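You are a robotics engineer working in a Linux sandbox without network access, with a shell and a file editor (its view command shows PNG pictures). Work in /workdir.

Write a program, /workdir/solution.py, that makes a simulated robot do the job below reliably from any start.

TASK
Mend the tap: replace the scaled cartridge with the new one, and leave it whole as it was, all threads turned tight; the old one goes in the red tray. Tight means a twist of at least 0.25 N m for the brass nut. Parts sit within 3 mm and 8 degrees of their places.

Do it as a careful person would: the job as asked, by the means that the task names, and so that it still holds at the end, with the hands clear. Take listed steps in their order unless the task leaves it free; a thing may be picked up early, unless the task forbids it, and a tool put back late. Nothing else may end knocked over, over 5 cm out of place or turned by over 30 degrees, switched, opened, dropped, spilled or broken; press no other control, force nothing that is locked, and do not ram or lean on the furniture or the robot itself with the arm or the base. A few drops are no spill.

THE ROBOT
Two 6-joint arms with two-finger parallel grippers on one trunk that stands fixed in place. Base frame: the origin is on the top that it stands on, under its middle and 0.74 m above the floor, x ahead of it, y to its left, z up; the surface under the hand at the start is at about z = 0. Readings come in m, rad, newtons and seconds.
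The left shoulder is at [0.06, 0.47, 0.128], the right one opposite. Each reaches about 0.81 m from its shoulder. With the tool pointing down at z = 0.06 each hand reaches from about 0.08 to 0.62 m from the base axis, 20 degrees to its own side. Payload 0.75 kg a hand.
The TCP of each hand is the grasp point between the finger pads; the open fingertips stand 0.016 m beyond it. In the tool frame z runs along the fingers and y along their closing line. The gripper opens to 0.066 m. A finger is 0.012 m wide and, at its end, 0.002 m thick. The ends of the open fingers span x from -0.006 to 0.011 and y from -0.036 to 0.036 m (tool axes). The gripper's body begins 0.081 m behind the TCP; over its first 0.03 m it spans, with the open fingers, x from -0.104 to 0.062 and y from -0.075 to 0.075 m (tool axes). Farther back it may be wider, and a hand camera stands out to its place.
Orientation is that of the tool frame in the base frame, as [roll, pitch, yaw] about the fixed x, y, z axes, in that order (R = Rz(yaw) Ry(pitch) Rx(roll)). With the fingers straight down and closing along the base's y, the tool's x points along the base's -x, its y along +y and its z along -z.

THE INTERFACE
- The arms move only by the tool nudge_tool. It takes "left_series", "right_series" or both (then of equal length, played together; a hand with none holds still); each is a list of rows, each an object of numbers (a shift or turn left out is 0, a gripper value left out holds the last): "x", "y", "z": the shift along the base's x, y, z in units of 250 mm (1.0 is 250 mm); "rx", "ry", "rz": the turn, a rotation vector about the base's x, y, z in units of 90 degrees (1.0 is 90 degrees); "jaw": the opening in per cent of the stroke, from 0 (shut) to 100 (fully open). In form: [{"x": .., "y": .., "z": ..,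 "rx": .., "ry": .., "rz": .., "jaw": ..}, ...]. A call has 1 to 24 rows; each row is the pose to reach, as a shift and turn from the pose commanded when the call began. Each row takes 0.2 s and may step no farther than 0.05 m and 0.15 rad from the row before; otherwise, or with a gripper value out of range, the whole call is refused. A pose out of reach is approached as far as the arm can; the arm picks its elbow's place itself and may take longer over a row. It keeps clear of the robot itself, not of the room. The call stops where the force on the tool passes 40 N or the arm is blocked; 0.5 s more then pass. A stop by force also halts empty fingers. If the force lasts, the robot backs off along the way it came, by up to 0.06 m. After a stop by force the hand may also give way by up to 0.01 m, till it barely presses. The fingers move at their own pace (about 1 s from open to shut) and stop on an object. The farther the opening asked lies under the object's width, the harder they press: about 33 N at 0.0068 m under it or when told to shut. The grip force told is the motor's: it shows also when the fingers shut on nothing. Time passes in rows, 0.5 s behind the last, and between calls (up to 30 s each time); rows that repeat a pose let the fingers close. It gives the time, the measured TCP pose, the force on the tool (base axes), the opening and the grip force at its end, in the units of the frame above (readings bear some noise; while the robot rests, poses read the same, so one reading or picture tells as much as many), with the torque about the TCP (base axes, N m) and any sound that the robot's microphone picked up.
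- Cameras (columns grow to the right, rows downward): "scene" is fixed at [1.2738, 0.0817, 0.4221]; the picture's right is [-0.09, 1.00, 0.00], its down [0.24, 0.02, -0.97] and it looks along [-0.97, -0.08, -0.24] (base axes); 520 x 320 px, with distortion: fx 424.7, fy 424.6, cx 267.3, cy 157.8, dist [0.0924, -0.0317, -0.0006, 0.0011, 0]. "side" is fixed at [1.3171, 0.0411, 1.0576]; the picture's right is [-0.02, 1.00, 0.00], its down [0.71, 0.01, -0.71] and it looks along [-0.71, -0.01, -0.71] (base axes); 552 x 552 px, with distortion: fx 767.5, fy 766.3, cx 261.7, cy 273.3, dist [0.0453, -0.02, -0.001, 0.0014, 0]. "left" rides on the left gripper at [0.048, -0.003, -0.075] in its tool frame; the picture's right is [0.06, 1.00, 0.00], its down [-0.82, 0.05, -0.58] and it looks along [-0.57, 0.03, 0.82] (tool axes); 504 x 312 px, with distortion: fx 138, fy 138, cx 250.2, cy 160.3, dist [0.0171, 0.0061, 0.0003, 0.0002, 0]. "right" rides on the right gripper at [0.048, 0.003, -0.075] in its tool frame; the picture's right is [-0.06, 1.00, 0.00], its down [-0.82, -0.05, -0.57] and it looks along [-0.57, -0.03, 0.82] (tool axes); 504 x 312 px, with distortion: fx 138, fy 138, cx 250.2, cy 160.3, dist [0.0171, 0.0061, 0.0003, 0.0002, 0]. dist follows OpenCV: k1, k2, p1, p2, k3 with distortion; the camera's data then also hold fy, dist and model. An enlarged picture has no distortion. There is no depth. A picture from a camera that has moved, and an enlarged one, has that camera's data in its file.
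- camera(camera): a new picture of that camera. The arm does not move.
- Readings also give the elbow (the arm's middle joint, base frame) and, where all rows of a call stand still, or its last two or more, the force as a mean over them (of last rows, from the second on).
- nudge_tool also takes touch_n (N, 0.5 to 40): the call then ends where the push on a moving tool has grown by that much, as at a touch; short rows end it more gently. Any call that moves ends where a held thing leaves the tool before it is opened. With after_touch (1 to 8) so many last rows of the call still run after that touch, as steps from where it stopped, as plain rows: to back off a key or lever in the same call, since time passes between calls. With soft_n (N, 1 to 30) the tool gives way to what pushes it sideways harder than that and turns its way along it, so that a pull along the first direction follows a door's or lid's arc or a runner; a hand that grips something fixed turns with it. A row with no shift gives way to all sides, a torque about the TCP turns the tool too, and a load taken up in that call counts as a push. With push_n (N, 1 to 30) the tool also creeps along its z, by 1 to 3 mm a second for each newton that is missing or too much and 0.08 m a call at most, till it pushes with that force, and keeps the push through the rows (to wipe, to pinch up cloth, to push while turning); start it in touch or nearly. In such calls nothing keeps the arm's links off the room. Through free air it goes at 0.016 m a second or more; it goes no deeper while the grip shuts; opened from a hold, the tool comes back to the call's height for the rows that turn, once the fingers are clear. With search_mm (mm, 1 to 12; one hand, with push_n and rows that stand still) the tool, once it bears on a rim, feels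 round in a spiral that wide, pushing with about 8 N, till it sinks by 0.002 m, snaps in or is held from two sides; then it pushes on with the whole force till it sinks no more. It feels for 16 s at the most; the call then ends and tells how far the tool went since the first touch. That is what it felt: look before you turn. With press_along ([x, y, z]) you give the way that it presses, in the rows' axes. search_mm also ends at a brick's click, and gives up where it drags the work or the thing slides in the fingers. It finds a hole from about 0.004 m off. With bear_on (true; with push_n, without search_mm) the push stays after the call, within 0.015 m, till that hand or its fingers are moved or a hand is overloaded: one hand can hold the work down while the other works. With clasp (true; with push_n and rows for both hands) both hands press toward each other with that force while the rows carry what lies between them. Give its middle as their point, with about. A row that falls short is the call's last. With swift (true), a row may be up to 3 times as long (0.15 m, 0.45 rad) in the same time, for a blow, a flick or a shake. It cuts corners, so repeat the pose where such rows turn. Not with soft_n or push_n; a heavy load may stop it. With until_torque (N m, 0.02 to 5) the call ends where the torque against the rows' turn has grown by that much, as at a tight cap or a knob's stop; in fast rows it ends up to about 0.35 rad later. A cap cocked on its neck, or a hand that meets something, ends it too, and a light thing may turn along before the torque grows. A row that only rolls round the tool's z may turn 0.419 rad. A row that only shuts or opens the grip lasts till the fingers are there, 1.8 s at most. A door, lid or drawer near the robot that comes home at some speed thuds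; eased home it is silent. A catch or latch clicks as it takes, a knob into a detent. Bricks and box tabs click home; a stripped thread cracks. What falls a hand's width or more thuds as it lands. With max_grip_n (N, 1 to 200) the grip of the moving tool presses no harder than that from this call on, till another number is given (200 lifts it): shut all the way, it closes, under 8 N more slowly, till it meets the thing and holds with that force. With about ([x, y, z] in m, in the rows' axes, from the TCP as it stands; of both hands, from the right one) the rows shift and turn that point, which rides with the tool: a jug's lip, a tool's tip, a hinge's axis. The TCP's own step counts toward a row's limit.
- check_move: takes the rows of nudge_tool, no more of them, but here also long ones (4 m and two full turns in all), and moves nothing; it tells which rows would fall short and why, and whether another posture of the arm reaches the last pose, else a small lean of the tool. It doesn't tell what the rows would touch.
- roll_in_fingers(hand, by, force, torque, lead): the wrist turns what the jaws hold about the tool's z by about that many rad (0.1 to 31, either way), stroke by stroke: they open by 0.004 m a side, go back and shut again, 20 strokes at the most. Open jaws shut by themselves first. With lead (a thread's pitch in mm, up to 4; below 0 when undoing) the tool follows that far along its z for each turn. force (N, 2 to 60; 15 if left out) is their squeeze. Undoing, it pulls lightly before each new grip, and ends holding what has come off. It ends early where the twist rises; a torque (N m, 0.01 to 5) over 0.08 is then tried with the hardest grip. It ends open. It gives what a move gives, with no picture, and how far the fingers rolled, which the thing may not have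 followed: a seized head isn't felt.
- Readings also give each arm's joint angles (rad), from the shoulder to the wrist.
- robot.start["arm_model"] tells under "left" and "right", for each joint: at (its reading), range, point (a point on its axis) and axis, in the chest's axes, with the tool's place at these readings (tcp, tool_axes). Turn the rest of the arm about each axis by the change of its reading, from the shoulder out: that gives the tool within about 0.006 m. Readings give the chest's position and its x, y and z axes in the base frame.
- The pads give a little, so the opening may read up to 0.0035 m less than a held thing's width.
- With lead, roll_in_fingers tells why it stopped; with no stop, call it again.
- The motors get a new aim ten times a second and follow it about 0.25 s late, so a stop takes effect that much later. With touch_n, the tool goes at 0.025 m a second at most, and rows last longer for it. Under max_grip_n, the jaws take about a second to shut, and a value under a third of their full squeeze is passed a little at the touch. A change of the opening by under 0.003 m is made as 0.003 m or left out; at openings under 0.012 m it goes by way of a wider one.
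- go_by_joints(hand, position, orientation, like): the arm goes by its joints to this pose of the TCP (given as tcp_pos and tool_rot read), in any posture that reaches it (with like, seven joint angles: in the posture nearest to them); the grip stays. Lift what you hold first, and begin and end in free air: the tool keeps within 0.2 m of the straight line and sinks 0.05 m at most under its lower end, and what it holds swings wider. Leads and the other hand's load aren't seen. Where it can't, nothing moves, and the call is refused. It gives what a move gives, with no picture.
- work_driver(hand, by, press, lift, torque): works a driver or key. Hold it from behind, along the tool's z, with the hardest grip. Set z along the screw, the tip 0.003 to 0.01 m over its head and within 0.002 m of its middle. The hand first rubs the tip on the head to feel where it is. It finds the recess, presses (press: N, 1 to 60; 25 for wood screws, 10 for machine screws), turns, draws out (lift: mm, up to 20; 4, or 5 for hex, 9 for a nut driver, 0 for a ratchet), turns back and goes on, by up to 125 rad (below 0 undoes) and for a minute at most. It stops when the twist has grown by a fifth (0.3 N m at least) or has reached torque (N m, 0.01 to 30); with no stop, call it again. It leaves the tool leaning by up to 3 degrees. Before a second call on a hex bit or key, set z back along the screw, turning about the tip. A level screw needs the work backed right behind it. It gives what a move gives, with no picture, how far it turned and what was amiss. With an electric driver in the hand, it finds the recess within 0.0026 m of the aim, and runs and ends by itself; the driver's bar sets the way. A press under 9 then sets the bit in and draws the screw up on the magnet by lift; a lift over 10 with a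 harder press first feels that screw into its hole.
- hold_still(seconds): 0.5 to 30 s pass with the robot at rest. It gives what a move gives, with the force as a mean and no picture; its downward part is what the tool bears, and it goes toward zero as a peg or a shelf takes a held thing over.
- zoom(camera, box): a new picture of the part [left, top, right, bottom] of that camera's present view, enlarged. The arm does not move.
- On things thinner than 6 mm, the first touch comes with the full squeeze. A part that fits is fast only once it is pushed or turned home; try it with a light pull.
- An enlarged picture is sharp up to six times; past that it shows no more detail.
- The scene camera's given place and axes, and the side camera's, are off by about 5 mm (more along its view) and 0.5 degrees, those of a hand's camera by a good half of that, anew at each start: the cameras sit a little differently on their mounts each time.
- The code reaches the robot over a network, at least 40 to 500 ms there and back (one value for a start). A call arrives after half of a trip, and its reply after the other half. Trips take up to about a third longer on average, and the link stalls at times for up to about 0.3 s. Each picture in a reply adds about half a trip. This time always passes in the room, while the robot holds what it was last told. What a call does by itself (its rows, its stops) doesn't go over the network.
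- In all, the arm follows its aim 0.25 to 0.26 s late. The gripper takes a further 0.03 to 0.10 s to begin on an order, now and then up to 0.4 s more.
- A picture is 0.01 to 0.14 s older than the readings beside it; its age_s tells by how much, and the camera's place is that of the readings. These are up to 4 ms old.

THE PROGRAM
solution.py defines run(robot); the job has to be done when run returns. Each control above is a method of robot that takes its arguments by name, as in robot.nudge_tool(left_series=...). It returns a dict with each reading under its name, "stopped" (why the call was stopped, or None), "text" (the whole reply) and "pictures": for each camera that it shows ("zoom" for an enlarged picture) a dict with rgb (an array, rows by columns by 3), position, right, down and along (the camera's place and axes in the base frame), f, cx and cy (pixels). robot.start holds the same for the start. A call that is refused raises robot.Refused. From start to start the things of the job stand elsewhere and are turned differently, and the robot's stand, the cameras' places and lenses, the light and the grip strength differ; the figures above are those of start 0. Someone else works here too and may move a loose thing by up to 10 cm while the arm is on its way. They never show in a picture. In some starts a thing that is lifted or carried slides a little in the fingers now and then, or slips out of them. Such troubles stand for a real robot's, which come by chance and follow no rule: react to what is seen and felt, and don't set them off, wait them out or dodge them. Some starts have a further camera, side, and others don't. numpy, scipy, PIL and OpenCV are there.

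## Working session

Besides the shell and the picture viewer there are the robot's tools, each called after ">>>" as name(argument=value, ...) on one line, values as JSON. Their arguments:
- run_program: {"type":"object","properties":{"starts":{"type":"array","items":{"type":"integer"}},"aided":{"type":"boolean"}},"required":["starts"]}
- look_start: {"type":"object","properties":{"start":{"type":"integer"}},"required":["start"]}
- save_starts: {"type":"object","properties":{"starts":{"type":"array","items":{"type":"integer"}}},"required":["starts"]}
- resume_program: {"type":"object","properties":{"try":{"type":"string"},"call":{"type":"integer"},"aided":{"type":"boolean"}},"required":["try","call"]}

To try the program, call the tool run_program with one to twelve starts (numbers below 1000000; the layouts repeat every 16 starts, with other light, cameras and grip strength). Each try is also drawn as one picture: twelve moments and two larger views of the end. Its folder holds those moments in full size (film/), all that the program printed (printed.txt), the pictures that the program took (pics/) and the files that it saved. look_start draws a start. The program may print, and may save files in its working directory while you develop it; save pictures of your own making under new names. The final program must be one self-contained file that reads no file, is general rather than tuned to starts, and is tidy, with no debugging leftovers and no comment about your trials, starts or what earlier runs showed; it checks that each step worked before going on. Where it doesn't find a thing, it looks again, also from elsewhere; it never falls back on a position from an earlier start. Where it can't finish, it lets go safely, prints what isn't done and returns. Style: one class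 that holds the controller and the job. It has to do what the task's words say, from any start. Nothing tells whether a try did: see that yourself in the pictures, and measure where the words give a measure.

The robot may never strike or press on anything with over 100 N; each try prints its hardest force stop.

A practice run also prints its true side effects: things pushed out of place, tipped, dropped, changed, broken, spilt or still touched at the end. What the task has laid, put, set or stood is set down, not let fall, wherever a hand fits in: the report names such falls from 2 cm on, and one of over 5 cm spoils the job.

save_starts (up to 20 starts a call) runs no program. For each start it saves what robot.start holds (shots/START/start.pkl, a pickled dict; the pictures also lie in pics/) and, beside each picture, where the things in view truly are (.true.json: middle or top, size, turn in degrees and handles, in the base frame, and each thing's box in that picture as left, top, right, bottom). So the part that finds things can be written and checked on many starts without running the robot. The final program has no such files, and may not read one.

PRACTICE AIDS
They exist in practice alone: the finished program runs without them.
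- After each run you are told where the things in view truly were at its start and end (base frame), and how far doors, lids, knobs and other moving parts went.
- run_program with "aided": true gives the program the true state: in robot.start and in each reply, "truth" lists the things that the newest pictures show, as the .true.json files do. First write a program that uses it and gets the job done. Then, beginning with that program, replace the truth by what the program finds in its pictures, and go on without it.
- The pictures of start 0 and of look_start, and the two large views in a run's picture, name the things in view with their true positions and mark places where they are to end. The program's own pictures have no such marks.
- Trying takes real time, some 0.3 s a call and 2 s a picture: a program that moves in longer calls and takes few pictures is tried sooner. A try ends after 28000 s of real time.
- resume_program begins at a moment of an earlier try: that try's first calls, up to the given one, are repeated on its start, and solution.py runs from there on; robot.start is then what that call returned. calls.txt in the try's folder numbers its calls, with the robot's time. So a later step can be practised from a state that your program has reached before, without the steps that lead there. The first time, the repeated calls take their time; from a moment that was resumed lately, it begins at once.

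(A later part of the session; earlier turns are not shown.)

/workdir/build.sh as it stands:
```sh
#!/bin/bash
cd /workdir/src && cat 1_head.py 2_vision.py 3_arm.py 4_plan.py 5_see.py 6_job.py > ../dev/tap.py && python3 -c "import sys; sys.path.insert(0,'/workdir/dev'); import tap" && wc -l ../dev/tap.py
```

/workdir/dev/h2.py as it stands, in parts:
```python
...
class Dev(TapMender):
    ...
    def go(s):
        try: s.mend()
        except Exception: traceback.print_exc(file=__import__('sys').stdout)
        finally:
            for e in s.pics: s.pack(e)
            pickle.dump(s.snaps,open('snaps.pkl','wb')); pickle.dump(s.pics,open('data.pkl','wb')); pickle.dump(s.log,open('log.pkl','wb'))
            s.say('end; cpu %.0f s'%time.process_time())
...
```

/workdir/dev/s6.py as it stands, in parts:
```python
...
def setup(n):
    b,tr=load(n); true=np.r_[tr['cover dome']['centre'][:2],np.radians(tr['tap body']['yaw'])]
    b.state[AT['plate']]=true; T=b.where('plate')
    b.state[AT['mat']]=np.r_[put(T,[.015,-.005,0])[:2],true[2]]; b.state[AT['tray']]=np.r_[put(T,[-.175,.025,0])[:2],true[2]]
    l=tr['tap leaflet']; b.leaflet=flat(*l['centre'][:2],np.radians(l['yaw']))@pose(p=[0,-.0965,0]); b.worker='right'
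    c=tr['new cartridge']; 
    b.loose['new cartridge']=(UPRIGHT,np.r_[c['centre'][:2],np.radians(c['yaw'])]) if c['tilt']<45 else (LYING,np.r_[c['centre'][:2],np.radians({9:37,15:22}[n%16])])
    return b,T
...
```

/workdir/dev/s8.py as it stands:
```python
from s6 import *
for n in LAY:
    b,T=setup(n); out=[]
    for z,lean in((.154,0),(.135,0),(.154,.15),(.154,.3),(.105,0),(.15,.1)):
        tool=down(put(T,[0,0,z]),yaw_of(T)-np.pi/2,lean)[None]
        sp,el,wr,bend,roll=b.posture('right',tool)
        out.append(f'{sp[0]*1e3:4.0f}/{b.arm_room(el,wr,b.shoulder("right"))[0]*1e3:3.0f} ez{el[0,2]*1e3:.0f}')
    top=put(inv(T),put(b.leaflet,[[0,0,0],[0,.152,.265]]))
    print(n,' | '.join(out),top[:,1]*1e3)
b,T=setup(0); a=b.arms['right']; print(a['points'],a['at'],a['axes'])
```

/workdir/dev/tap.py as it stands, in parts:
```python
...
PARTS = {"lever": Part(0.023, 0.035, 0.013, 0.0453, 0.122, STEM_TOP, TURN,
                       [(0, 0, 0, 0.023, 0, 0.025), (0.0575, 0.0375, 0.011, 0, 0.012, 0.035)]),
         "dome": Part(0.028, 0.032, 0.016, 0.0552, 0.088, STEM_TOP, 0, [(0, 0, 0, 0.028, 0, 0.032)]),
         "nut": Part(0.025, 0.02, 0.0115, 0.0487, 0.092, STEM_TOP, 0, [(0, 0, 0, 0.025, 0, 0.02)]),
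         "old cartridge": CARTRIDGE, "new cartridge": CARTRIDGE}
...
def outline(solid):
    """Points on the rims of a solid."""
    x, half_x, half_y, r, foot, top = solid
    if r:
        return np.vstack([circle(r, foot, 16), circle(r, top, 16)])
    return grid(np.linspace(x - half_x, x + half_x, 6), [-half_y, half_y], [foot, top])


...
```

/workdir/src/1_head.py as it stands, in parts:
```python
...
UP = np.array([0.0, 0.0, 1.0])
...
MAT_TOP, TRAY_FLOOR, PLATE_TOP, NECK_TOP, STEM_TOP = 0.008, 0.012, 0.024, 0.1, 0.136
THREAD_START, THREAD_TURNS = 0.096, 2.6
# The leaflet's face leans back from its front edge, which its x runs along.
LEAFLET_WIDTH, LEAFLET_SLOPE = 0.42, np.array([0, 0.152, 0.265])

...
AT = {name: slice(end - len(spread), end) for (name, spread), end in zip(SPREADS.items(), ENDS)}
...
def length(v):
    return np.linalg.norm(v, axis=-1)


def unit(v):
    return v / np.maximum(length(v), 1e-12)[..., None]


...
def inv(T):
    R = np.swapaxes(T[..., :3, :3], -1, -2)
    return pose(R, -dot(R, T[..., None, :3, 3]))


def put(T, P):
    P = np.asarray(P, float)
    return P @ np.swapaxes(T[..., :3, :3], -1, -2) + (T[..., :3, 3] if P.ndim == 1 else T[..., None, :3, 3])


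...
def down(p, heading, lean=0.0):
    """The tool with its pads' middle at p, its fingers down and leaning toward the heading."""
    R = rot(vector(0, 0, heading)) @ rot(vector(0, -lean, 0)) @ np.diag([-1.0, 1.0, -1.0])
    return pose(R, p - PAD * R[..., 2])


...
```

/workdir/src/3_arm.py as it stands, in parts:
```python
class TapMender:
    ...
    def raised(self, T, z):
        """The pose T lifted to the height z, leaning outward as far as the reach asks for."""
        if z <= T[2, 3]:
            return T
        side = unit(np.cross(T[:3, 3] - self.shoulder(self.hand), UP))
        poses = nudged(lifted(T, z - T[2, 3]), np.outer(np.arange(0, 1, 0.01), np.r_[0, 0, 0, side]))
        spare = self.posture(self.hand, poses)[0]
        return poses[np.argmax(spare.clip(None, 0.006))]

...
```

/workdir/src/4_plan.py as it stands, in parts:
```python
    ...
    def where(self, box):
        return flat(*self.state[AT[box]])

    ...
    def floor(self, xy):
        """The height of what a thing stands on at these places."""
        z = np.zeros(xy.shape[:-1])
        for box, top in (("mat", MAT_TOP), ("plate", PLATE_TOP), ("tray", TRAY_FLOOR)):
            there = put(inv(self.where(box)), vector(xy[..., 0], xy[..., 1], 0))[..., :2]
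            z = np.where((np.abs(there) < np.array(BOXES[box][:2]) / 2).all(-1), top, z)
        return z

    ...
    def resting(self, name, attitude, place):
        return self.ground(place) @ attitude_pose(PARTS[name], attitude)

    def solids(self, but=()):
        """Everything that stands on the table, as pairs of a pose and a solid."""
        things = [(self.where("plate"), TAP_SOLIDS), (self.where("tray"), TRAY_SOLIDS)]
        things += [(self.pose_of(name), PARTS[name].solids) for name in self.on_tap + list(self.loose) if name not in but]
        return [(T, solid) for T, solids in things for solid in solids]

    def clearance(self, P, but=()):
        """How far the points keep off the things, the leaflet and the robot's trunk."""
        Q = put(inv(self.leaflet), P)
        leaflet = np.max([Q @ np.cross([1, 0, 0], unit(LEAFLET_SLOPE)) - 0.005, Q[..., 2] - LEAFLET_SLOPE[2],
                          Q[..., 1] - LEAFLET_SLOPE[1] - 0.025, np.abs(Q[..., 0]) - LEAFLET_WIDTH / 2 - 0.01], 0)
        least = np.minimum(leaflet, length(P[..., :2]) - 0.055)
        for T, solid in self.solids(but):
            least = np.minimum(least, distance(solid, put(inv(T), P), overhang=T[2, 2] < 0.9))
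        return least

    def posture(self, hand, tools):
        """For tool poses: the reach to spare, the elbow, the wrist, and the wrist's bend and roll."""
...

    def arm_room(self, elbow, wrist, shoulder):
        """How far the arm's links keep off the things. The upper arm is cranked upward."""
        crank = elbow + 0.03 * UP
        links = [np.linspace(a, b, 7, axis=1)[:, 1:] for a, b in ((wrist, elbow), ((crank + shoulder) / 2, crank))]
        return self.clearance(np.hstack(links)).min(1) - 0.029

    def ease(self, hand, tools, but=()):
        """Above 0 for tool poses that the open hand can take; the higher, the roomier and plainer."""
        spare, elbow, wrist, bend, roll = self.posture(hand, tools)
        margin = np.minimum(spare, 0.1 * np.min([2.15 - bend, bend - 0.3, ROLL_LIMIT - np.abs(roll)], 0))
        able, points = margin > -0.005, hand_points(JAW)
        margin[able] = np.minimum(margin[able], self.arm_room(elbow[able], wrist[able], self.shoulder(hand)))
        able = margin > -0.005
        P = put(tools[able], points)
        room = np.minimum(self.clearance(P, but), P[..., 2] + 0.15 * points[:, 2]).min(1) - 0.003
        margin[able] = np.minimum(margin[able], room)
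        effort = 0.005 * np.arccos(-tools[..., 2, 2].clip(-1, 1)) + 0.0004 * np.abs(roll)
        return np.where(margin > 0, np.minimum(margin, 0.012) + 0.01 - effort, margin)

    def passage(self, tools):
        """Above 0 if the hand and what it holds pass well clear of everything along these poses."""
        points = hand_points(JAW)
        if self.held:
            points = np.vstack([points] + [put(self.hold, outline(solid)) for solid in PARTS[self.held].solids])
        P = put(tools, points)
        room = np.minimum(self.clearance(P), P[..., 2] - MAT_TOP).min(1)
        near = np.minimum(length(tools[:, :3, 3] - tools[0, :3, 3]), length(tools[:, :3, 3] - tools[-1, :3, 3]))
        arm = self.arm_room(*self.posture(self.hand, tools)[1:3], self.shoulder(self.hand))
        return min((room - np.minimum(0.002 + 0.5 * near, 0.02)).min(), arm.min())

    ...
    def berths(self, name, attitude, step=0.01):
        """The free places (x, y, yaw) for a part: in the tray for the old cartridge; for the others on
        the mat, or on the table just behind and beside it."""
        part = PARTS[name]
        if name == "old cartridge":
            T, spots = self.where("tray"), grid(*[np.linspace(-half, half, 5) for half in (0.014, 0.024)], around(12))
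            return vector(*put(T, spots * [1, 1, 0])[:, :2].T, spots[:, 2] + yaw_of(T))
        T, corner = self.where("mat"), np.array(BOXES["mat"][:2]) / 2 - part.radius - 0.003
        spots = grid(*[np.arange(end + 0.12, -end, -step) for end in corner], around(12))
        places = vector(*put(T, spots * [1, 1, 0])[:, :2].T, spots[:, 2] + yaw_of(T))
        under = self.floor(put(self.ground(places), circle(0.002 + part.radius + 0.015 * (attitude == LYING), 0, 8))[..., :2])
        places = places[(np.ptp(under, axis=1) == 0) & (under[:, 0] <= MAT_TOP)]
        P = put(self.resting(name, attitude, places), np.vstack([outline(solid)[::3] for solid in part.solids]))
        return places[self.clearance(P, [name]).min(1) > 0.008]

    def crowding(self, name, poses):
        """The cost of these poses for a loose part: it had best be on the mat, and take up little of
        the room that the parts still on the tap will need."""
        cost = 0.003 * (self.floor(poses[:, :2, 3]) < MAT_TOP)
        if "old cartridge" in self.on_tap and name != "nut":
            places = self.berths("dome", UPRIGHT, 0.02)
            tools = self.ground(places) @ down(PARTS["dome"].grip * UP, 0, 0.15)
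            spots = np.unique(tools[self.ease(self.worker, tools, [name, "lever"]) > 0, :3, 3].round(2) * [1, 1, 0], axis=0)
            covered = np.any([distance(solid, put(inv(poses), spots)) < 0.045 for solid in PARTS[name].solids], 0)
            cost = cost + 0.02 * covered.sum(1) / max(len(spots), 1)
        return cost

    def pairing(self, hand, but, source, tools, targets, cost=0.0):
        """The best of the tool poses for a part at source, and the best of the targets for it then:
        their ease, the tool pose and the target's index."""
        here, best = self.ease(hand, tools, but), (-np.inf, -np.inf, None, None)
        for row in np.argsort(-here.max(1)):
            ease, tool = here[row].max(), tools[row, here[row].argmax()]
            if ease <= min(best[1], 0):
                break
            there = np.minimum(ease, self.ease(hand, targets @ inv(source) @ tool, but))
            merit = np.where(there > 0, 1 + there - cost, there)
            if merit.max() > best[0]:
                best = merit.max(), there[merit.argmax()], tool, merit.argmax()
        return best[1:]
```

```bash
cd /workdir; python3 - <<'E'
p='src/4_plan.py'; s=open(p).read()
a=s.index('        Q = put(inv(self.leaflet), P)'); b=s.index('        for T, solid in self.solids(but):')
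s=s[:a]+'''        Q = put(inv(self.leaflet), P) - LEAFLET_SLOPE
        ups = unit(np.array([LEAFLET_SLOPE, LEAFLET_PROP]))
        outs = np.cross([[1, 0, 0], [-1, 0, 0]], ups)
        across = np.where((Q @ ups.T > 0).all(-1), length(Q[..., 1:]), (Q @ outs.T).max(-1))
        leaflet = np.maximum(across, np.abs(Q[..., 0]) - LEAFLET_WIDTH / 2 - 0.005) - 0.004
        least = np.minimum(leaflet, length(P[..., :2]) - 0.055)
'''+s[b:]
a=s.index('    def arm_room('); b=s.index('    def ease(self')
s=s[:a]+'''    def arm_room(self, hand, elbow, wrist):
        """How far the arm's links keep off the things. The upper arm is cranked upward."""
        shoulder = self.shoulder(hand)
        way = elbow - shoulder
        crank = shoulder + 0.72 * way + 0.044 * unit(np.cross(np.cross(way, UP), way))
        links = [np.linspace(a, b, 8, axis=1) for a, b in (((crank + shoulder) / 2, crank), (crank, elbow), (elbow, wrist))]
        return self.clearance(np.hstack(links)).min(1) - 0.02

'''+s[b:]
s=s.replace('self.arm_room(elbow[able], wrist[able], self.shoulder(hand))','self.arm_room(hand, elbow[able], wrist[able])')
s=s.replace('self.arm_room(*self.posture(self.hand, tools)[1:3], self.shoulder(self.hand))','self.arm_room(self.hand, *self.posture(self.hand, tools)[1:3])')
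s=s.replace('''            there = np.minimum(ease, self.ease(hand, targets @ inv(source) @ tool, but))
            merit = np.where(there > 0, 1 + there - cost, there)
            if merit.max() > best[0]:
                best = merit.max(), there[merit.argmax()], tool, merit.argmax()''','''            there = self.ease(hand, targets @ inv(source) @ tool, but)
            least = np.minimum(ease, there)
            merit = np.where(least > 0, 1 + ease + there - cost, least)
            if merit.max() > best[0]:
                best = merit.max(), least[merit.argmax()], tool, merit.argmax()''')
s=s.replace('''it had best be on the mat, and take up little of
        the room that the parts still on the tap will need."""
        cost = 0.003 * (self.floor(poses[:, :2, 3]) < MAT_TOP)''','''it had best be on the mat near the tap, and
        take up little of the room that the parts still on the tap will need."""
        xy = poses[:, :2, 3]
        cost = 0.004 * (self.floor(xy) < MAT_TOP) + 0.01 * length(xy - self.state[AT["plate"]][:2])''')
open(p,'w').write(s)
p='src/1_head.py'; s=open(p).read()
s=s.replace('''# The leaflet's face leans back from its front edge, which its x runs along.
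LEAFLET_WIDTH, LEAFLET_SLOPE = 0.42, np.array([0, 0.152, 0.265])''','''# The leaflet's face leans back from its front edge, which its x runs along, onto a prop.
LEAFLET_WIDTH, LEAFLET_SLOPE, LEAFLET_PROP = 0.42, np.array([0, 0.152, 0.265]), np.array([0, -0.041, 0.265])''')
open(p,'w').write(s)
p='src/3_arm.py'; s=open(p).read()
s=s.replace('''leaning outward as far as the reach asks for."""''','''leaning outward as far as the reach and the elbow ask for."""''')
s=s.replace('''        spare = self.posture(self.hand, poses)[0]
        return poses[np.argmax(spare.clip(None, 0.006))]''','''        spare, elbow, wrist = self.posture(self.hand, poses)[:3]
        return poses[np.argmax(np.minimum(spare, self.arm_room(self.hand, elbow, wrist)).clip(None, 0.007))]''')
open(p,'w').write(s)
E
./build.sh; cd dev; sed -i 's/b.arm_room(el,wr,b.shoulder("right"))/b.arm_room("right",el,wr)/' s8.py; cat >> s8.py <<'E'
b,T=setup(1)
for y,z in((.05,.11),(.02,.11),(.01,.11),(0,.11),(0,.135),(0,.154),(-.005,.14)):
    tool=down(put(T,[-.08,y,z]),0)[None]; sp,el,wr,bend,roll=b.posture('right',tool); print(y,z,el[0,2],b.arm_room('right',el,wr)*1e3)
E
python3 s8.py; OMP_NUM_THREADS=1 python3 s7.py
```

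```text
1463 ../dev/tap.py
0    7/ 13 ez302 |   14/ 19 ez308 |   36/ 60 ez346 |   66/ 80 ez372 |   24/ 22 ez311 |   28/ 49 ez335 [169.7 317.8]
1    7/  5 ez303 |   14/ 10 ez308 |   36/ 45 ez346 |   66/ 75 ez372 |   24/ 13 ez311 |   28/ 34 ez335 [193.2 344.4]
2    7/ 12 ez303 |   14/ 18 ez308 |   36/ 61 ez346 |   66/ 81 ez372 |   24/ 21 ez311 |   28/ 48 ez335 [154.5 306.5]
3    7/ 13 ez303 |   14/ 19 ez308 |   36/ 60 ez346 |   67/ 80 ez372 |   24/ 22 ez311 |   28/ 50 ez335 [152.6 304.3]
4    7/  7 ez303 |   14/ 12 ez309 |   36/ 48 ez347 |   67/ 79 ez372 |   24/ 14 ez311 |   28/ 37 ez335 [189.3 341.1]
5  117/186 ez407 |  126/167 ez406 |  110/176 ez403 |  103/150 ez396 |  139/137 ez402 |  114/181 ez404 [137.1 288.7]
6  117/186 ez407 |  126/167 ez405 |  109/176 ez402 |  102/150 ez396 |  139/137 ez402 |  114/181 ez404 [155.7 305.8]
23    7/ 12 ez303 |   14/ 18 ez309 |   36/ 61 ez346 |   67/ 81 ez372 |   24/ 20 ez311 |   28/ 47 ez335 [155.2 307.2]
8    7/ 11 ez303 |   14/ 17 ez308 |   36/ 59 ez346 |   67/ 81 ez372 |   24/ 20 ez311 |   28/ 46 ez335 [154.8 306.4]
9    6/  5 ez302 |   14/ 10 ez308 |   36/ 45 ez346 |   66/ 75 ez372 |   24/ 12 ez311 |   28/ 34 ez335 [197.3 348.7]
10    6/  6 ez302 |   14/ 11 ez308 |   36/ 49 ez346 |   66/ 80 ez372 |   24/ 14 ez311 |   28/ 37 ez335 [188.7 340.3]
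11    7/  9 ez303 |   14/ 14 ez308 |   36/ 54 ez346 |   66/ 81 ez372 |   24/ 17 ez311 |   28/ 41 ez335 [178.6 330.6]
12    7/ 11 ez303 |   14/ 17 ez308 |   36/ 59 ez346 |   66/ 81 ez372 |   24/ 20 ez311 |   28/ 46 ez335 [168.3 319.7]
13    7/ 18 ez303 |   14/ 25 ez308 |   36/ 60 ez346 |   67/ 78 ez372 |   24/ 26 ez311 |   28/ 49 ez335 [123.4 275.4]
14    7/  5 ez303 |   14/ 10 ez308 |   36/ 45 ez346 |   67/ 75 ez372 |   24/ 13 ez311 |   28/ 34 ez335 [192.9 343.5]
15    6/ 12 ez302 |   14/ 17 ez308 |   36/ 60 ez346 |   66/ 81 ez372 |   24/ 20 ez311 |   28/ 46 ez335 [150.5 302.1]
[[ 0.1 -0.5  0.1]
 [ 0.1 -0.5  0.1]
 [ 0.1 -0.4  0.4]
 [ 0.2 -0.2  0.5]
 [ 0.3 -0.1  0.5]
 [ 0.3 -0.1  0.4]] [ 1.   0.2  1.1 -0.   1.9  1. ] [[ 0.   0.   1. ]
 [-0.9  0.5  0. ]
 [-0.9  0.5  0. ]
 [ 0.5  0.8  0.3]
 [-0.9  0.5 -0. ]
 [-0.  -0.  -1. ]]
0.05 0.11 0.35453125801260227 [54.3]
0.02 0.11 0.3262034203515876 [25.6]
0.01 0.11 0.31410121162349836 [15.3]
0 0.11 0.29968249479639386 [2.7]
0 0.135 0.29460232500749955 [-1.3]
0 0.154 0.2845854190672919 [-8.]
-0.005 0.14 0.2802838164655434 [-10.9]
0 l 16/0.00 d 20/0.15 n 19/0.15 o 21/0.15 | back 19/0.45 19/0.15 21/0.15 16/0.00 2s
2 l lean 0.00 -> upright [204.5 -55.5] l 16/0.00 d 21/0.15 n 19/0.15 o 21/0.15 | back 20/0.45 19/0.15 21/0.15 16/0.00 4s
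1 l 15/0.00 d 20/0.15 n 18/0.15 o 21/0.15 | back 20/0.45 18/0.15 21/0.15 15/0.00 2s
3 l 16/0.00 d 21/0.15 n 19/0.15 o 21/0.15 | back 12/0.45 19/0.15 21/0.15 16/0.00 2s
4 l 16/0.00 d 16/0.30 n 19/0.15 o 21/0.15 | back 21/0.15 19/0.15 16/0.30 16/0.00 2s
6 l 21/0.00 d 22/0.00 n 21/0.00 o 22/0.00 | back 18/0.45 21/0.00 22/0.00 21/0.00 2s
5 l 21/0.00 d 21/0.00 n 21/0.00 o 22/0.00 | back 20/0.30 21/0.00 21/0.00 21/0.00 1s
23 l lean 0.00 -> upright [204.5 -55.5] l 16/0.00 d 21/0.15 n 19/0.15 o 21/0.15 | back 20/0.45 19/0.15 21/0.15 16/0.00 4s
8 l lean 0.00 -> upright [204.5 -55.5] l 16/0.00 d 21/0.15 n 19/0.15 o 21/0.15 | back 20/0.45 19/0.15 21/0.15 16/0.00 4s
10 l lean 0.15 -> upright [184.5 -55.5] l 16/0.00 d 21/0.15 n 18/0.15 o 21/0.15 | back 20/0.45 18/0.15 21/0.15 16/0.00 6s
9 l lean 0.00 -> lying [204.5 -55.5] l lean 0.90 -> upright [184.5 -55.5] l 14/0.00 d 20/0.15 n 18/0.15 o 21/0.15 | back 20/0.45 18/0.15 21/0.15 14/0.00 11s
11 l lean 0.00 -> upright [184.5 -55.5] l 16/0.00 d 21/0.15 n 18/0.15 o 21/0.15 | back 20/0.45 18/0.15 21/0.15 16/0.00 5s
14 l 15/0.00 d 21/0.15 n 18/0.15 o 21/0.15 | back 21/0.15 18/0.15 21/0.15 15/0.00 2s
12 l lean 0.00 -> upright [184.5 -55.5] l 16/0.00 d 21/0.15 n 18/0.15 o 21/0.15 | back 20/0.45 18/0.15 21/0.15 16/0.00 5s
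15 l lean 0.60 -> upright [204.5 -55.5] l 16/0.00 d 21/0.15 n 19/0.15 o 21/0.15 | back 20/0.45 19/0.15 21/0.15 16/0.00 4s
13 l lean 0.15 -> upright [184.5 -35.5] l 16/0.00 d 21/0.15 n 19/0.15 o 21/0.15 | back 20/0.30 19/0.15 21/0.15 16/0.00 4s
```

View /workdir/v/a.png

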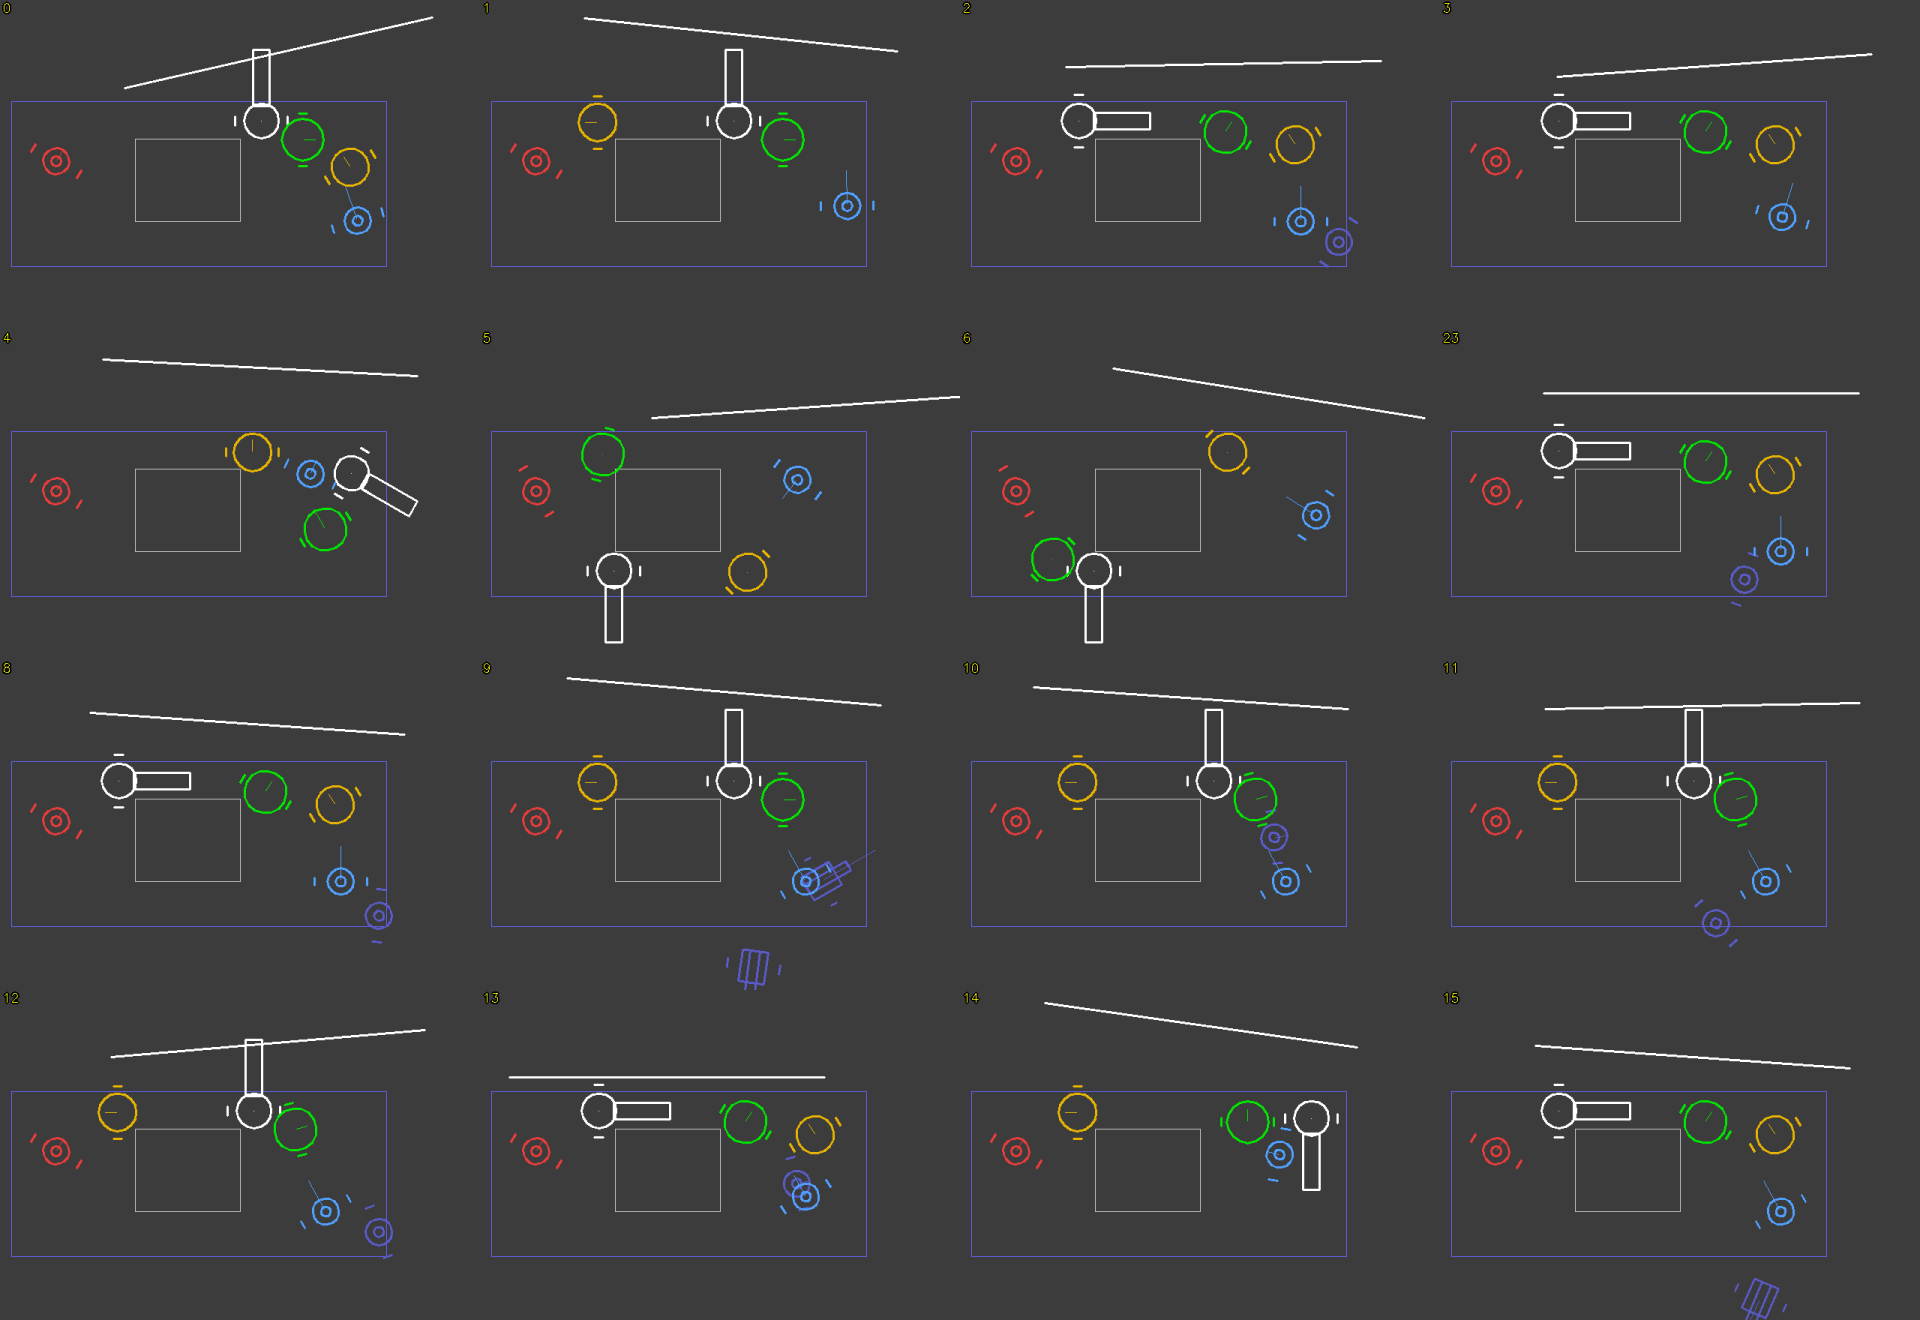

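```bash
cd /workdir; python3 - <<'E'
p='src/4_plan.py'; s=open(p).read()
a=s.index('        places = places[(np.ptp(under'); b=s.index('        if "old cartridge" in self.on_tap and name')
s=s[:a]+'''        places = places[(np.ptp(under, axis=1) == 0) & (under[:, 0] <= MAT_TOP)]
        return places[self.room_around(name, self.resting(name, attitude, places)) > 0.008]

    def room_around(self, name, poses):
        points = np.vstack([outline(solid)[::3] for solid in PARTS[name].solids])
        return self.clearance(put(poses, points), [name]).min(1)

    def crowding(self, name, poses):
        """The cost of these poses for a loose part: it had best stand free on the mat near the tap,
        and take up little of the room that the parts still on the tap will need."""
        xy = poses[:, :2, 3]
        cost = 0.004 * (self.floor(xy) < MAT_TOP) + 0.005 * length(xy - self.state[AT["plate"]][:2])
        cost += 0.3 * (0.03 - self.room_around(name, poses)).clip(0)
'''+s[b:]
s=s.replace('cost = cost + 0.02 * covered','cost += 0.015 * covered')
open(p,'w').write(s)
E
./build.sh; cd dev; OMP_NUM_THREADS=1 python3 s7.py
```

```text
1467 ../dev/tap.py
0 l 16/0.00 d 21/0.15 n 15/0.15 o 21/0.15 | back 19/0.45 17/0.30 21/0.15 16/0.00 2s
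2 l lean 0.00 -> upright [204.5 -55.5] l 16/0.00 d 21/0.15 n 18/0.15 o 21/0.15 | back 20/0.45 18/0.15 21/0.15 16/0.00 4s
1 l 15/0.00 d 21/0.15 n 18/0.15 o 21/0.15 | back 20/0.45 18/0.15 21/0.15 15/0.00 2s
3 l 16/0.00 d 21/0.15 n 18/0.15 o 21/0.15 | back 12/0.45 18/0.15 21/0.15 16/0.00 1s
4 l 16/0.00 d 16/0.15 n 18/0.15 o 21/0.15 | back 21/0.15 18/0.15 16/0.15 16/0.00 2s
6 l 22/0.00 d 22/0.00 n 21/0.00 o 22/0.00 | back 18/0.45 21/0.00 22/0.00 22/0.00 1s
5 l 22/0.00 d 22/0.00 n 21/0.00 o 22/0.00 | back 20/0.30 21/0.00 22/0.00 22/0.00 1s
23 l lean 0.00 -> upright [204.5 -55.5] l 16/0.00 d 21/0.15 n 18/0.15 o 21/0.15 | back 20/0.45 18/0.15 21/0.15 16/0.00 4s
8 l lean 0.00 -> upright [204.5 -55.5] l 16/0.00 d 21/0.15 n 19/0.15 o 21/0.15 | back 20/0.45 19/0.15 21/0.15 16/0.00 4s
10 l lean 0.15 -> upright [204.5   4.5] l 16/0.00 d 21/0.15 n 18/0.15 o 21/0.15 | back 21/0.15 18/0.15 21/0.15 16/0.00 6s
9 l lean 0.00 -> lying [204.5 -55.5] l lean 0.90 -> upright [244.5  64.5] l 14/0.00 d 20/0.15 n 18/0.15 o 21/0.15 | back 21/0.15 18/0.15 20/0.15 14/0.00 10s
11 l lean 0.00 -> upright [184.5 -55.5] l 16/0.00 d 21/0.15 n 18/0.15 o 21/0.15 | back 20/0.45 18/0.15 21/0.15 16/0.00 5s
14 l 15/0.00 d 21/0.15 n 18/0.15 o 21/0.15 | back 21/0.15 18/0.15 21/0.15 15/0.00 2s
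12 l lean 0.00 -> upright [204.5 -55.5] l 16/0.00 d 21/0.15 n 18/0.15 o 21/0.15 | back 20/0.45 18/0.15 21/0.15 16/0.00 5s
15 l lean 0.60 -> upright [204.5 -55.5] l 16/0.00 d 21/0.15 n 19/0.15 o 21/0.15 | back 20/0.45 19/0.15 21/0.15 16/0.00 4s
13 l lean 0.15 -> upright [184.5 -35.5] l 16/0.00 d 20/0.15 n 16/0.15 o 21/0.15 | back 20/0.30 16/0.15 21/0.15 16/0.00 4s
```

View /workdir/v/a.png

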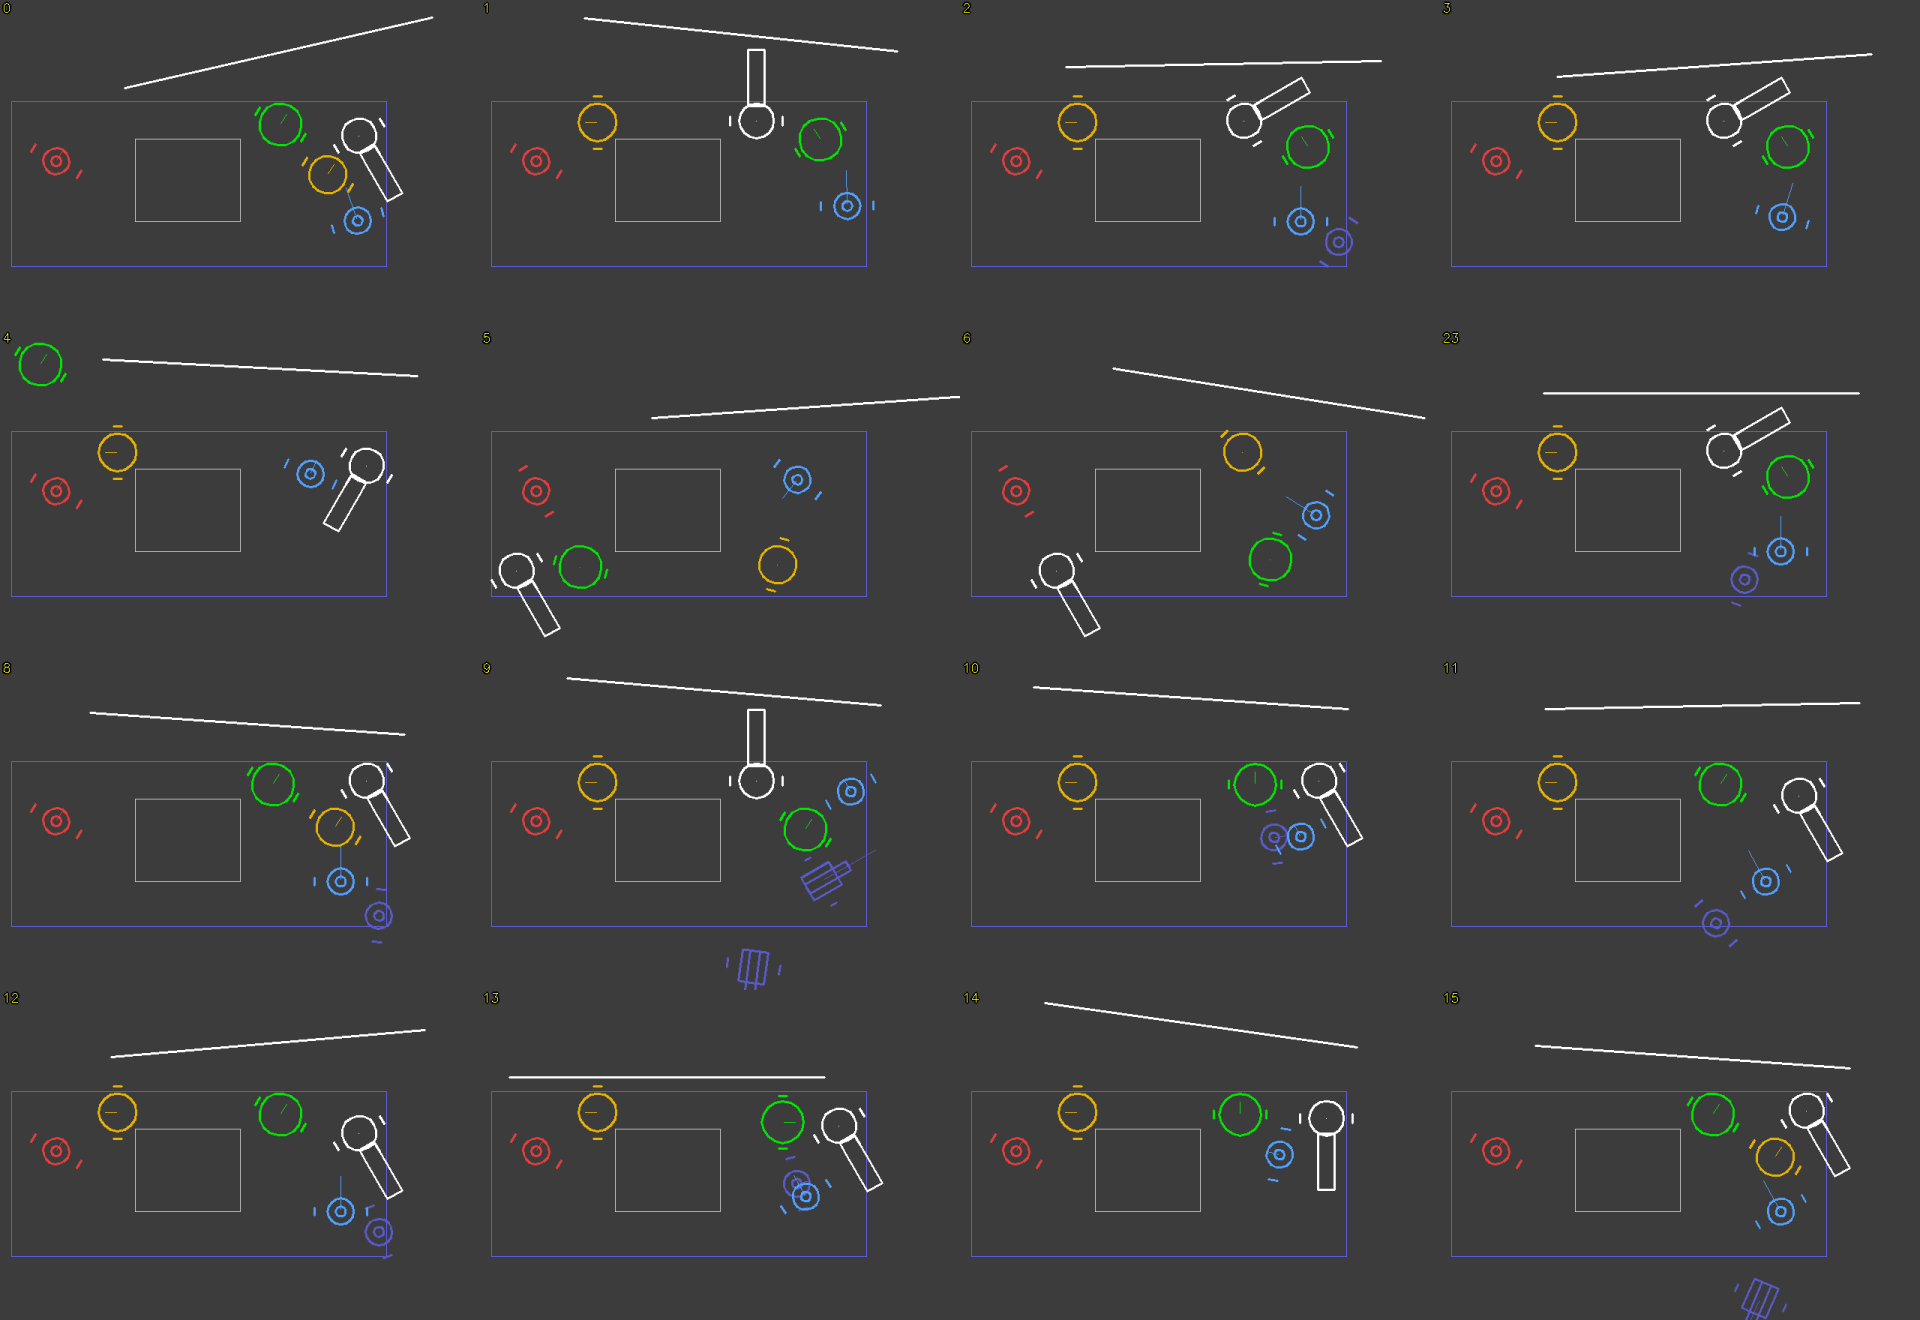

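```bash
cd /workdir; cat > solution.py <<'E'
import sys; sys.path.insert(0,'/workdir/dev')
from h2 import *
def run(robot):
    Dev.TRUST=True
    Dev(robot).go()
E
```

```text
(no output)
```

>>> run_program(starts=[0,5], aided=true)

```text
start 0: the program ran to its end; ended at 739 s after 337 calls; force stops 1, the hardest at 40 N; side effects: none; picture: runs/027_start0/film.png
truly, at the start (base frame, m): new cartridge middle [0.331, 0.107, 0.039], turned 154.0 degrees; cover dome middle [0.453, -0.092, 0.104], turned 135.0 degrees; tap lever middle [0.427, -0.066, 0.14], turned 135.0 degrees; red tray top [0.559, -0.233, 0.012], turned 135.0 degrees; tap leaflet middle [0.196, -0.208, 0.133], turned 148.0 degrees; tap body middle [0.433, -0.072, 0.054], turned 135.0 degrees; blue work mat middle [0.445, -0.078, 0.004], turned 135.0 degrees; red tray middle [0.559, -0.233, 0.018], turned 135.0 degrees
truly, at the end (base frame, m): new cartridge middle [0.452, -0.092, 0.105], turned 136.0 degrees; cover dome middle [0.452, -0.092, 0.104], turned 127.0 degrees; tap lever middle [0.426, -0.067, 0.14], turned 135.0 degrees; scaled cartridge middle [0.56, -0.234, 0.043], turned 105.0 degrees; red tray top [0.559, -0.233, 0.012], turned 135.0 degrees; tap leaflet middle [0.196, -0.208, 0.133], turned 148.0 degrees; charcoal towel middle [0.089, -0.709, 0.408], its own corners [[0.239, -0.838, 0.268], [-0.034, -0.573, 0.265], [-0.056, -0.581, 0.271], [0.202, -0.849, 0.265]], 9% lying open; yellow t-shirt middle [0.348, -0.652, 0.036], its own corners (two of the hem, then the upper outer ends) [[0.398, -0.581, 0.006], [0.357, -0.649, 0.005], [0.244, -0.616, 0.005], [0.441, -0.664, 0.005]], the middle of its top edge [0.265, -0.696, 0.006],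 20% lying open; washing tub middle [0.342, -0.645, 0.043], turned 135.0 degrees; tap body middle [0.432, -0.072, 0.054], turned 135.0 degrees; red tray middle [0.559, -0.233, 0.018], turned 135.0 degrees
e 0.44 d [0.5 3.2] -2.0 err before [-0.1  1.3 -0.1] after [0.9 1.3 3.1] tilt 0 est 2 WORSE
[270 602s] hold dome 0.50 d [0.5 1.2] -3.3 err before [-2.8  1.7  0.8] after [-1.3  1.7  2.1] tilt 0 est 3
[271 606s] let go dome l [132.6  73.8  30.7] tilt [2.3 2.4] hd -135 F [-3.5, 7.3, 0.9] Mz 0.01 w 0.0552
[280 626s] examine dome 0.50 upright at [132.8  77.9] -135 err [ 0.2 -0.2 -0. ]
[283 630s] examine dome 0.76 upright at [134.2  77. ] -135 err [-0.1  1.5 -0. ]
[286 637s] closed on dome r [134.   77.6  31.4] tilt [ 2.2 -8.4] hd -75 F [1.9, 3.0, 0.6] Mz -0.01 w 0.0549
[288 639s] hold dome 0.73 d [-2.3  1.4] -3.2 err before [-1.1  0.1  0.2] after [-2.6  0.1  1.5] tilt 0 est 3 WORSE
[292 648s] hold dome 0.71 d [-0.9  0.5] -2.9 err before [-0.4  0.7 -1. ] after [-0.5  0.7 -0.6] tilt 0 est 3
[296 653s] hold dome 0.75 d [-0.3  0. ] -0.4 err before [ 0.2  1.2 -0.3] after [ 0.   1.2 -0.3] tilt 2 est 1
[299 662s] lowered dome high 0.2 r [ -0.    1.4 112. ] tilt [-1.4 -5.5] hd -106 F [-0.9, 0.0, -0.6] Mz 0.01 w 0.0546
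[299 662s] let go dome r [ -0.    1.4 112. ] tilt [-1.4 -5.5] hd -106 F [-0.9, 0.0, -0.6] Mz 0.01 w 0.0546
[302 667s]    plate err [0.  0.5] -0.5 yaw 135.0
[302 667s] ===== put_on lever
[305 675s] reg BAD [ 0.3  0.  -0.5] [(30, 33), (0, 18), (0, 0)]
[306 675s] examine lever 0.86 upright at [228.5  59. ] -60 err [ 0.9  1.4 -0.3]
[308 678s] reg BAD [ 0.1 -0.2 -0. ] [(27, 30), (0, 16), (0, 0)]
[309 678s] examine lever 0.86 upright at [227.8  59.6] -60 err [ 1.   0.5 -0.1]
[313 688s] closed on lever r [227.6  59.8  29.6] tilt [ 0. -0.] hd -60 F [0.4, 3.2, 3.7] Mz -0.03 w 0.0453
[315 690s] hold lever 0.55 d [-1.1  1. ] 0.7 err before [-1.6 -1.1 -0.2] after [-2.9 -1.1  1.2] tilt 0 est 1 WORSE
[319 700s] hold lever 0.53 d [-1.9  1.7] -0.7 err before [-0.1 -0.7  0.1] after [-1.8 -0.7  1.4] tilt 1 est 1 WORSE
[323 705s] hold lever 0.54 d [-2.4  1.9] -1.3 err before [-0.6 -0.9 -0.7] after [-2.7 -0.9  0.4] tilt 0 est 1 WORSE
[325 711s] lowered lever high 1.8 r [ -0.1   0.2 145.3] tilt [ 0.1 -0.4] hd -0 F [-0.1, 1.4, -0.8] Mz -0.05 w 0.0453
[330 723s] STOP nudge_tool stopped in row 9 (right hand): the force on the tool passed its limit at 40 N (the reading
[330 723s] TEXT nudge_tool ['heard: snap']
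[331 725s] let go lever r [  0.1   0.7 135. ] tilt [2.7 0.2] hd -1 F [4.5, 4.4, -2.7] Mz 0.02 w 0.0453
[334 730s]    plate err [1.  0.3] -0.3 yaw 135.0
[334 730s] ===== stand_aside
[337 739s]    plate err [1.  0.3] -0.3 yaw 135.0
The tap is mended.
[337 739s] end; cpu 24 s

start 5: the program ran to its end; ended at 670 s after 310 calls; force stops 0; side effects: none; picture: runs/027_start5/film.png
truly, at the start (base frame, m): new cartridge middle [0.356, 0.052, 0.039], turned 97.0 degrees; cover dome middle [0.262, -0.099, 0.104], turned 45.0 degrees; tap lever middle [0.287, -0.073, 0.14], turned 45.0 degrees; red tray top [0.12, -0.205, 0.012], turned 45.0 degrees; folded t-shirt middle [0.361, 0.675, 0.036], turned 46.0 degrees; folded t-shirt middle [0.365, 0.667, 0.015], turned 44.0 degrees; pile board middle [0.366, 0.666, 0.003], turned 45.0 degrees; tap leaflet middle [0.226, 0.195, 0.133], turned 49.0 degrees; tap body middle [0.281, -0.079, 0.054], turned 45.0 degrees; red tray middle [0.12, -0.205, 0.018], turned 45.0 degrees; blue work mat middle [0.276, -0.092, 0.004], turned 45.0 degrees
truly, at the end (base frame, m): new cartridge middle [0.262, -0.101, 0.105], turned 45.0 degrees; cover dome middle [0.26, -0.102, 0.104], turned 136.0 degrees; tap lever middle [0.287, -0.075, 0.14], turned 45.0 degrees; scaled cartridge middle [0.121, -0.205, 0.043], turned 75.0 degrees; red tray top [0.12, -0.205, 0.012], turned 45.0 degrees; tap leaflet middle [0.226, 0.195, 0.133], turned 49.0 degrees; red tray middle [0.12, -0.205, 0.018], turned 45.0 degrees; tap body middle [0.28, -0.081, 0.054], turned 45.0 degrees; blue work mat middle [0.276, -0.092, 0.004], turned 45.0 degrees; folded t-shirt middle [0.361, 0.675, 0.036], turned 46.0 degrees
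] hd -17 F [0.4, 1.7, 0.0] Mz -0.3 w 0.0486
[255 557s] STOP nudge_tool stopped in row 3 (right hand): the torque grew by the amount asked; the commanded pose is 
[255 557s] spin -0.06 r [  0.7   0.3 113. ] tilt [0.3 0.2] hd 177 F [0.3, 2.4, 2.5] Mz -0.47 w 0.049
[259 564s]    plate err [-1.3 -1.1] -0.3 yaw 45.0
[259 564s] ===== put_on dome
[264 578s] examine dome 1.00 upright at [-112.3  -76.8] 61 err [-1.1 -2.7 -0. ] WRONG
[267 582s] examine dome 1.00 upright at [-112.4  -77. ] 61 err [-2.3 -2.3 -0. ] WRONG
[269 587s] closed on dome r [-112.6  -77.3   31.7] tilt [ 0.2 -0.1] hd -15 F [-0.2, 0.6, 0.4] Mz -0.02 w 0.0547
[271 589s] hold dome 0.82 d [ 2.  -0.9] -0.7 err before [ 0.3 -0.3 -0.7] after [ 2.5 -0.3 -1.6] tilt 0 est 1 WORSE
[275 598s] hold dome 0.83 d [ 2.1 -1. ] -0.0 err before [-0.3  0.7  0.2] after [ 1.8  0.7 -0.8] tilt 0 est 0 WORSE
[277 598s] hold dome 0.80 d [ 1.8 -0.9] -0.4 err before [-0.3  0.7  0.2] after [ 1.6  0.7 -0.8] tilt 0 est 1 WORSE
[279 606s] lowered dome high -0.4 r [  0.5   0.6 111.3] tilt [ 0.6 -0.1] hd 15 F [-0.1, 0.2, 2.5] Mz 0.0 w 0.0546
[279 606s] let go dome r [  0.5   0.6 111.3] tilt [ 0.6 -0.1] hd 15 F [-0.1, 0.2, 2.5] Mz 0.0 w 0.0546
[282 612s]    plate err [-1.3 -0.8] -0.4 yaw 45.0
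[282 612s] ===== put_on lever
[285 620s] reg  [-2.6  0.3 -1.2] [(19, 19), (11, 27), (28, 37)]
[286 620s] examine lever 0.84 upright at [-201.6  -83.3] -61 err [-1.6 -1.1 -1.5]
[288 624s] reg BAD [ 0.2  0.4 -0. ] [(19, 19), (9, 26), (9, 34)]
[289 624s] examine lever 0.87 upright at [-201.2  -82.4] -60 err [-1.8 -0.5 -0.1]
[292 631s] closed on lever r [-200.9  -82.    29.8] tilt [ 0.2 -0. ] hd -60 F [-1.2, -1.3, -0.2] Mz -0.01 w 0.0452
[294 633s] hold lever 0.49 d [-1.8  2. ] -1.6 err before [ 2.4 -1.  -0.3] after [ 1.1 -1.   0.8] tilt 0 est 2
[297 644s] reg  [1.3 0.9 2. ] [(52, 52), (79, 75), (0, 0)]
[298 644s] hold lever 0.52 d [-0.1  0.4] 0.2 err before [-0.8 -0.3  2.3] after [-1.  -0.3  2.7] tilt 2 est 0
[300 644s] hold lever 0.53 d [ 0.2 -0.2] 0.1 err before [-1.  -0.4  2.3] after [-0.9 -0.4  2.2] tilt 2 est 1
[302 650s] lowered lever high -1.6 r [  0.    0.1 144.4] tilt [-1.1  0. ] hd -0 F [-0.2, -0.6, 0.1] Mz 0.0 w 0.0452
[305 658s] TEXT nudge_tool ['heard: snap']
[306 660s] let go lever r [ -1.8  -0.1 138.5] tilt [-1.  -1.5] hd 1 F [-0.8, -0.1, -8.1] Mz 0.0 w 0.0452
[309 665s]    plate err [ 0.3 -0.4] -0.1 yaw 45.0
[309 665s] ===== stand_aside
[310 670s]    plate err [ 0.3 -0.4] -0.1 yaw 45.0
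The tap is mended.
[310 670s] end; cpu 22 s
```

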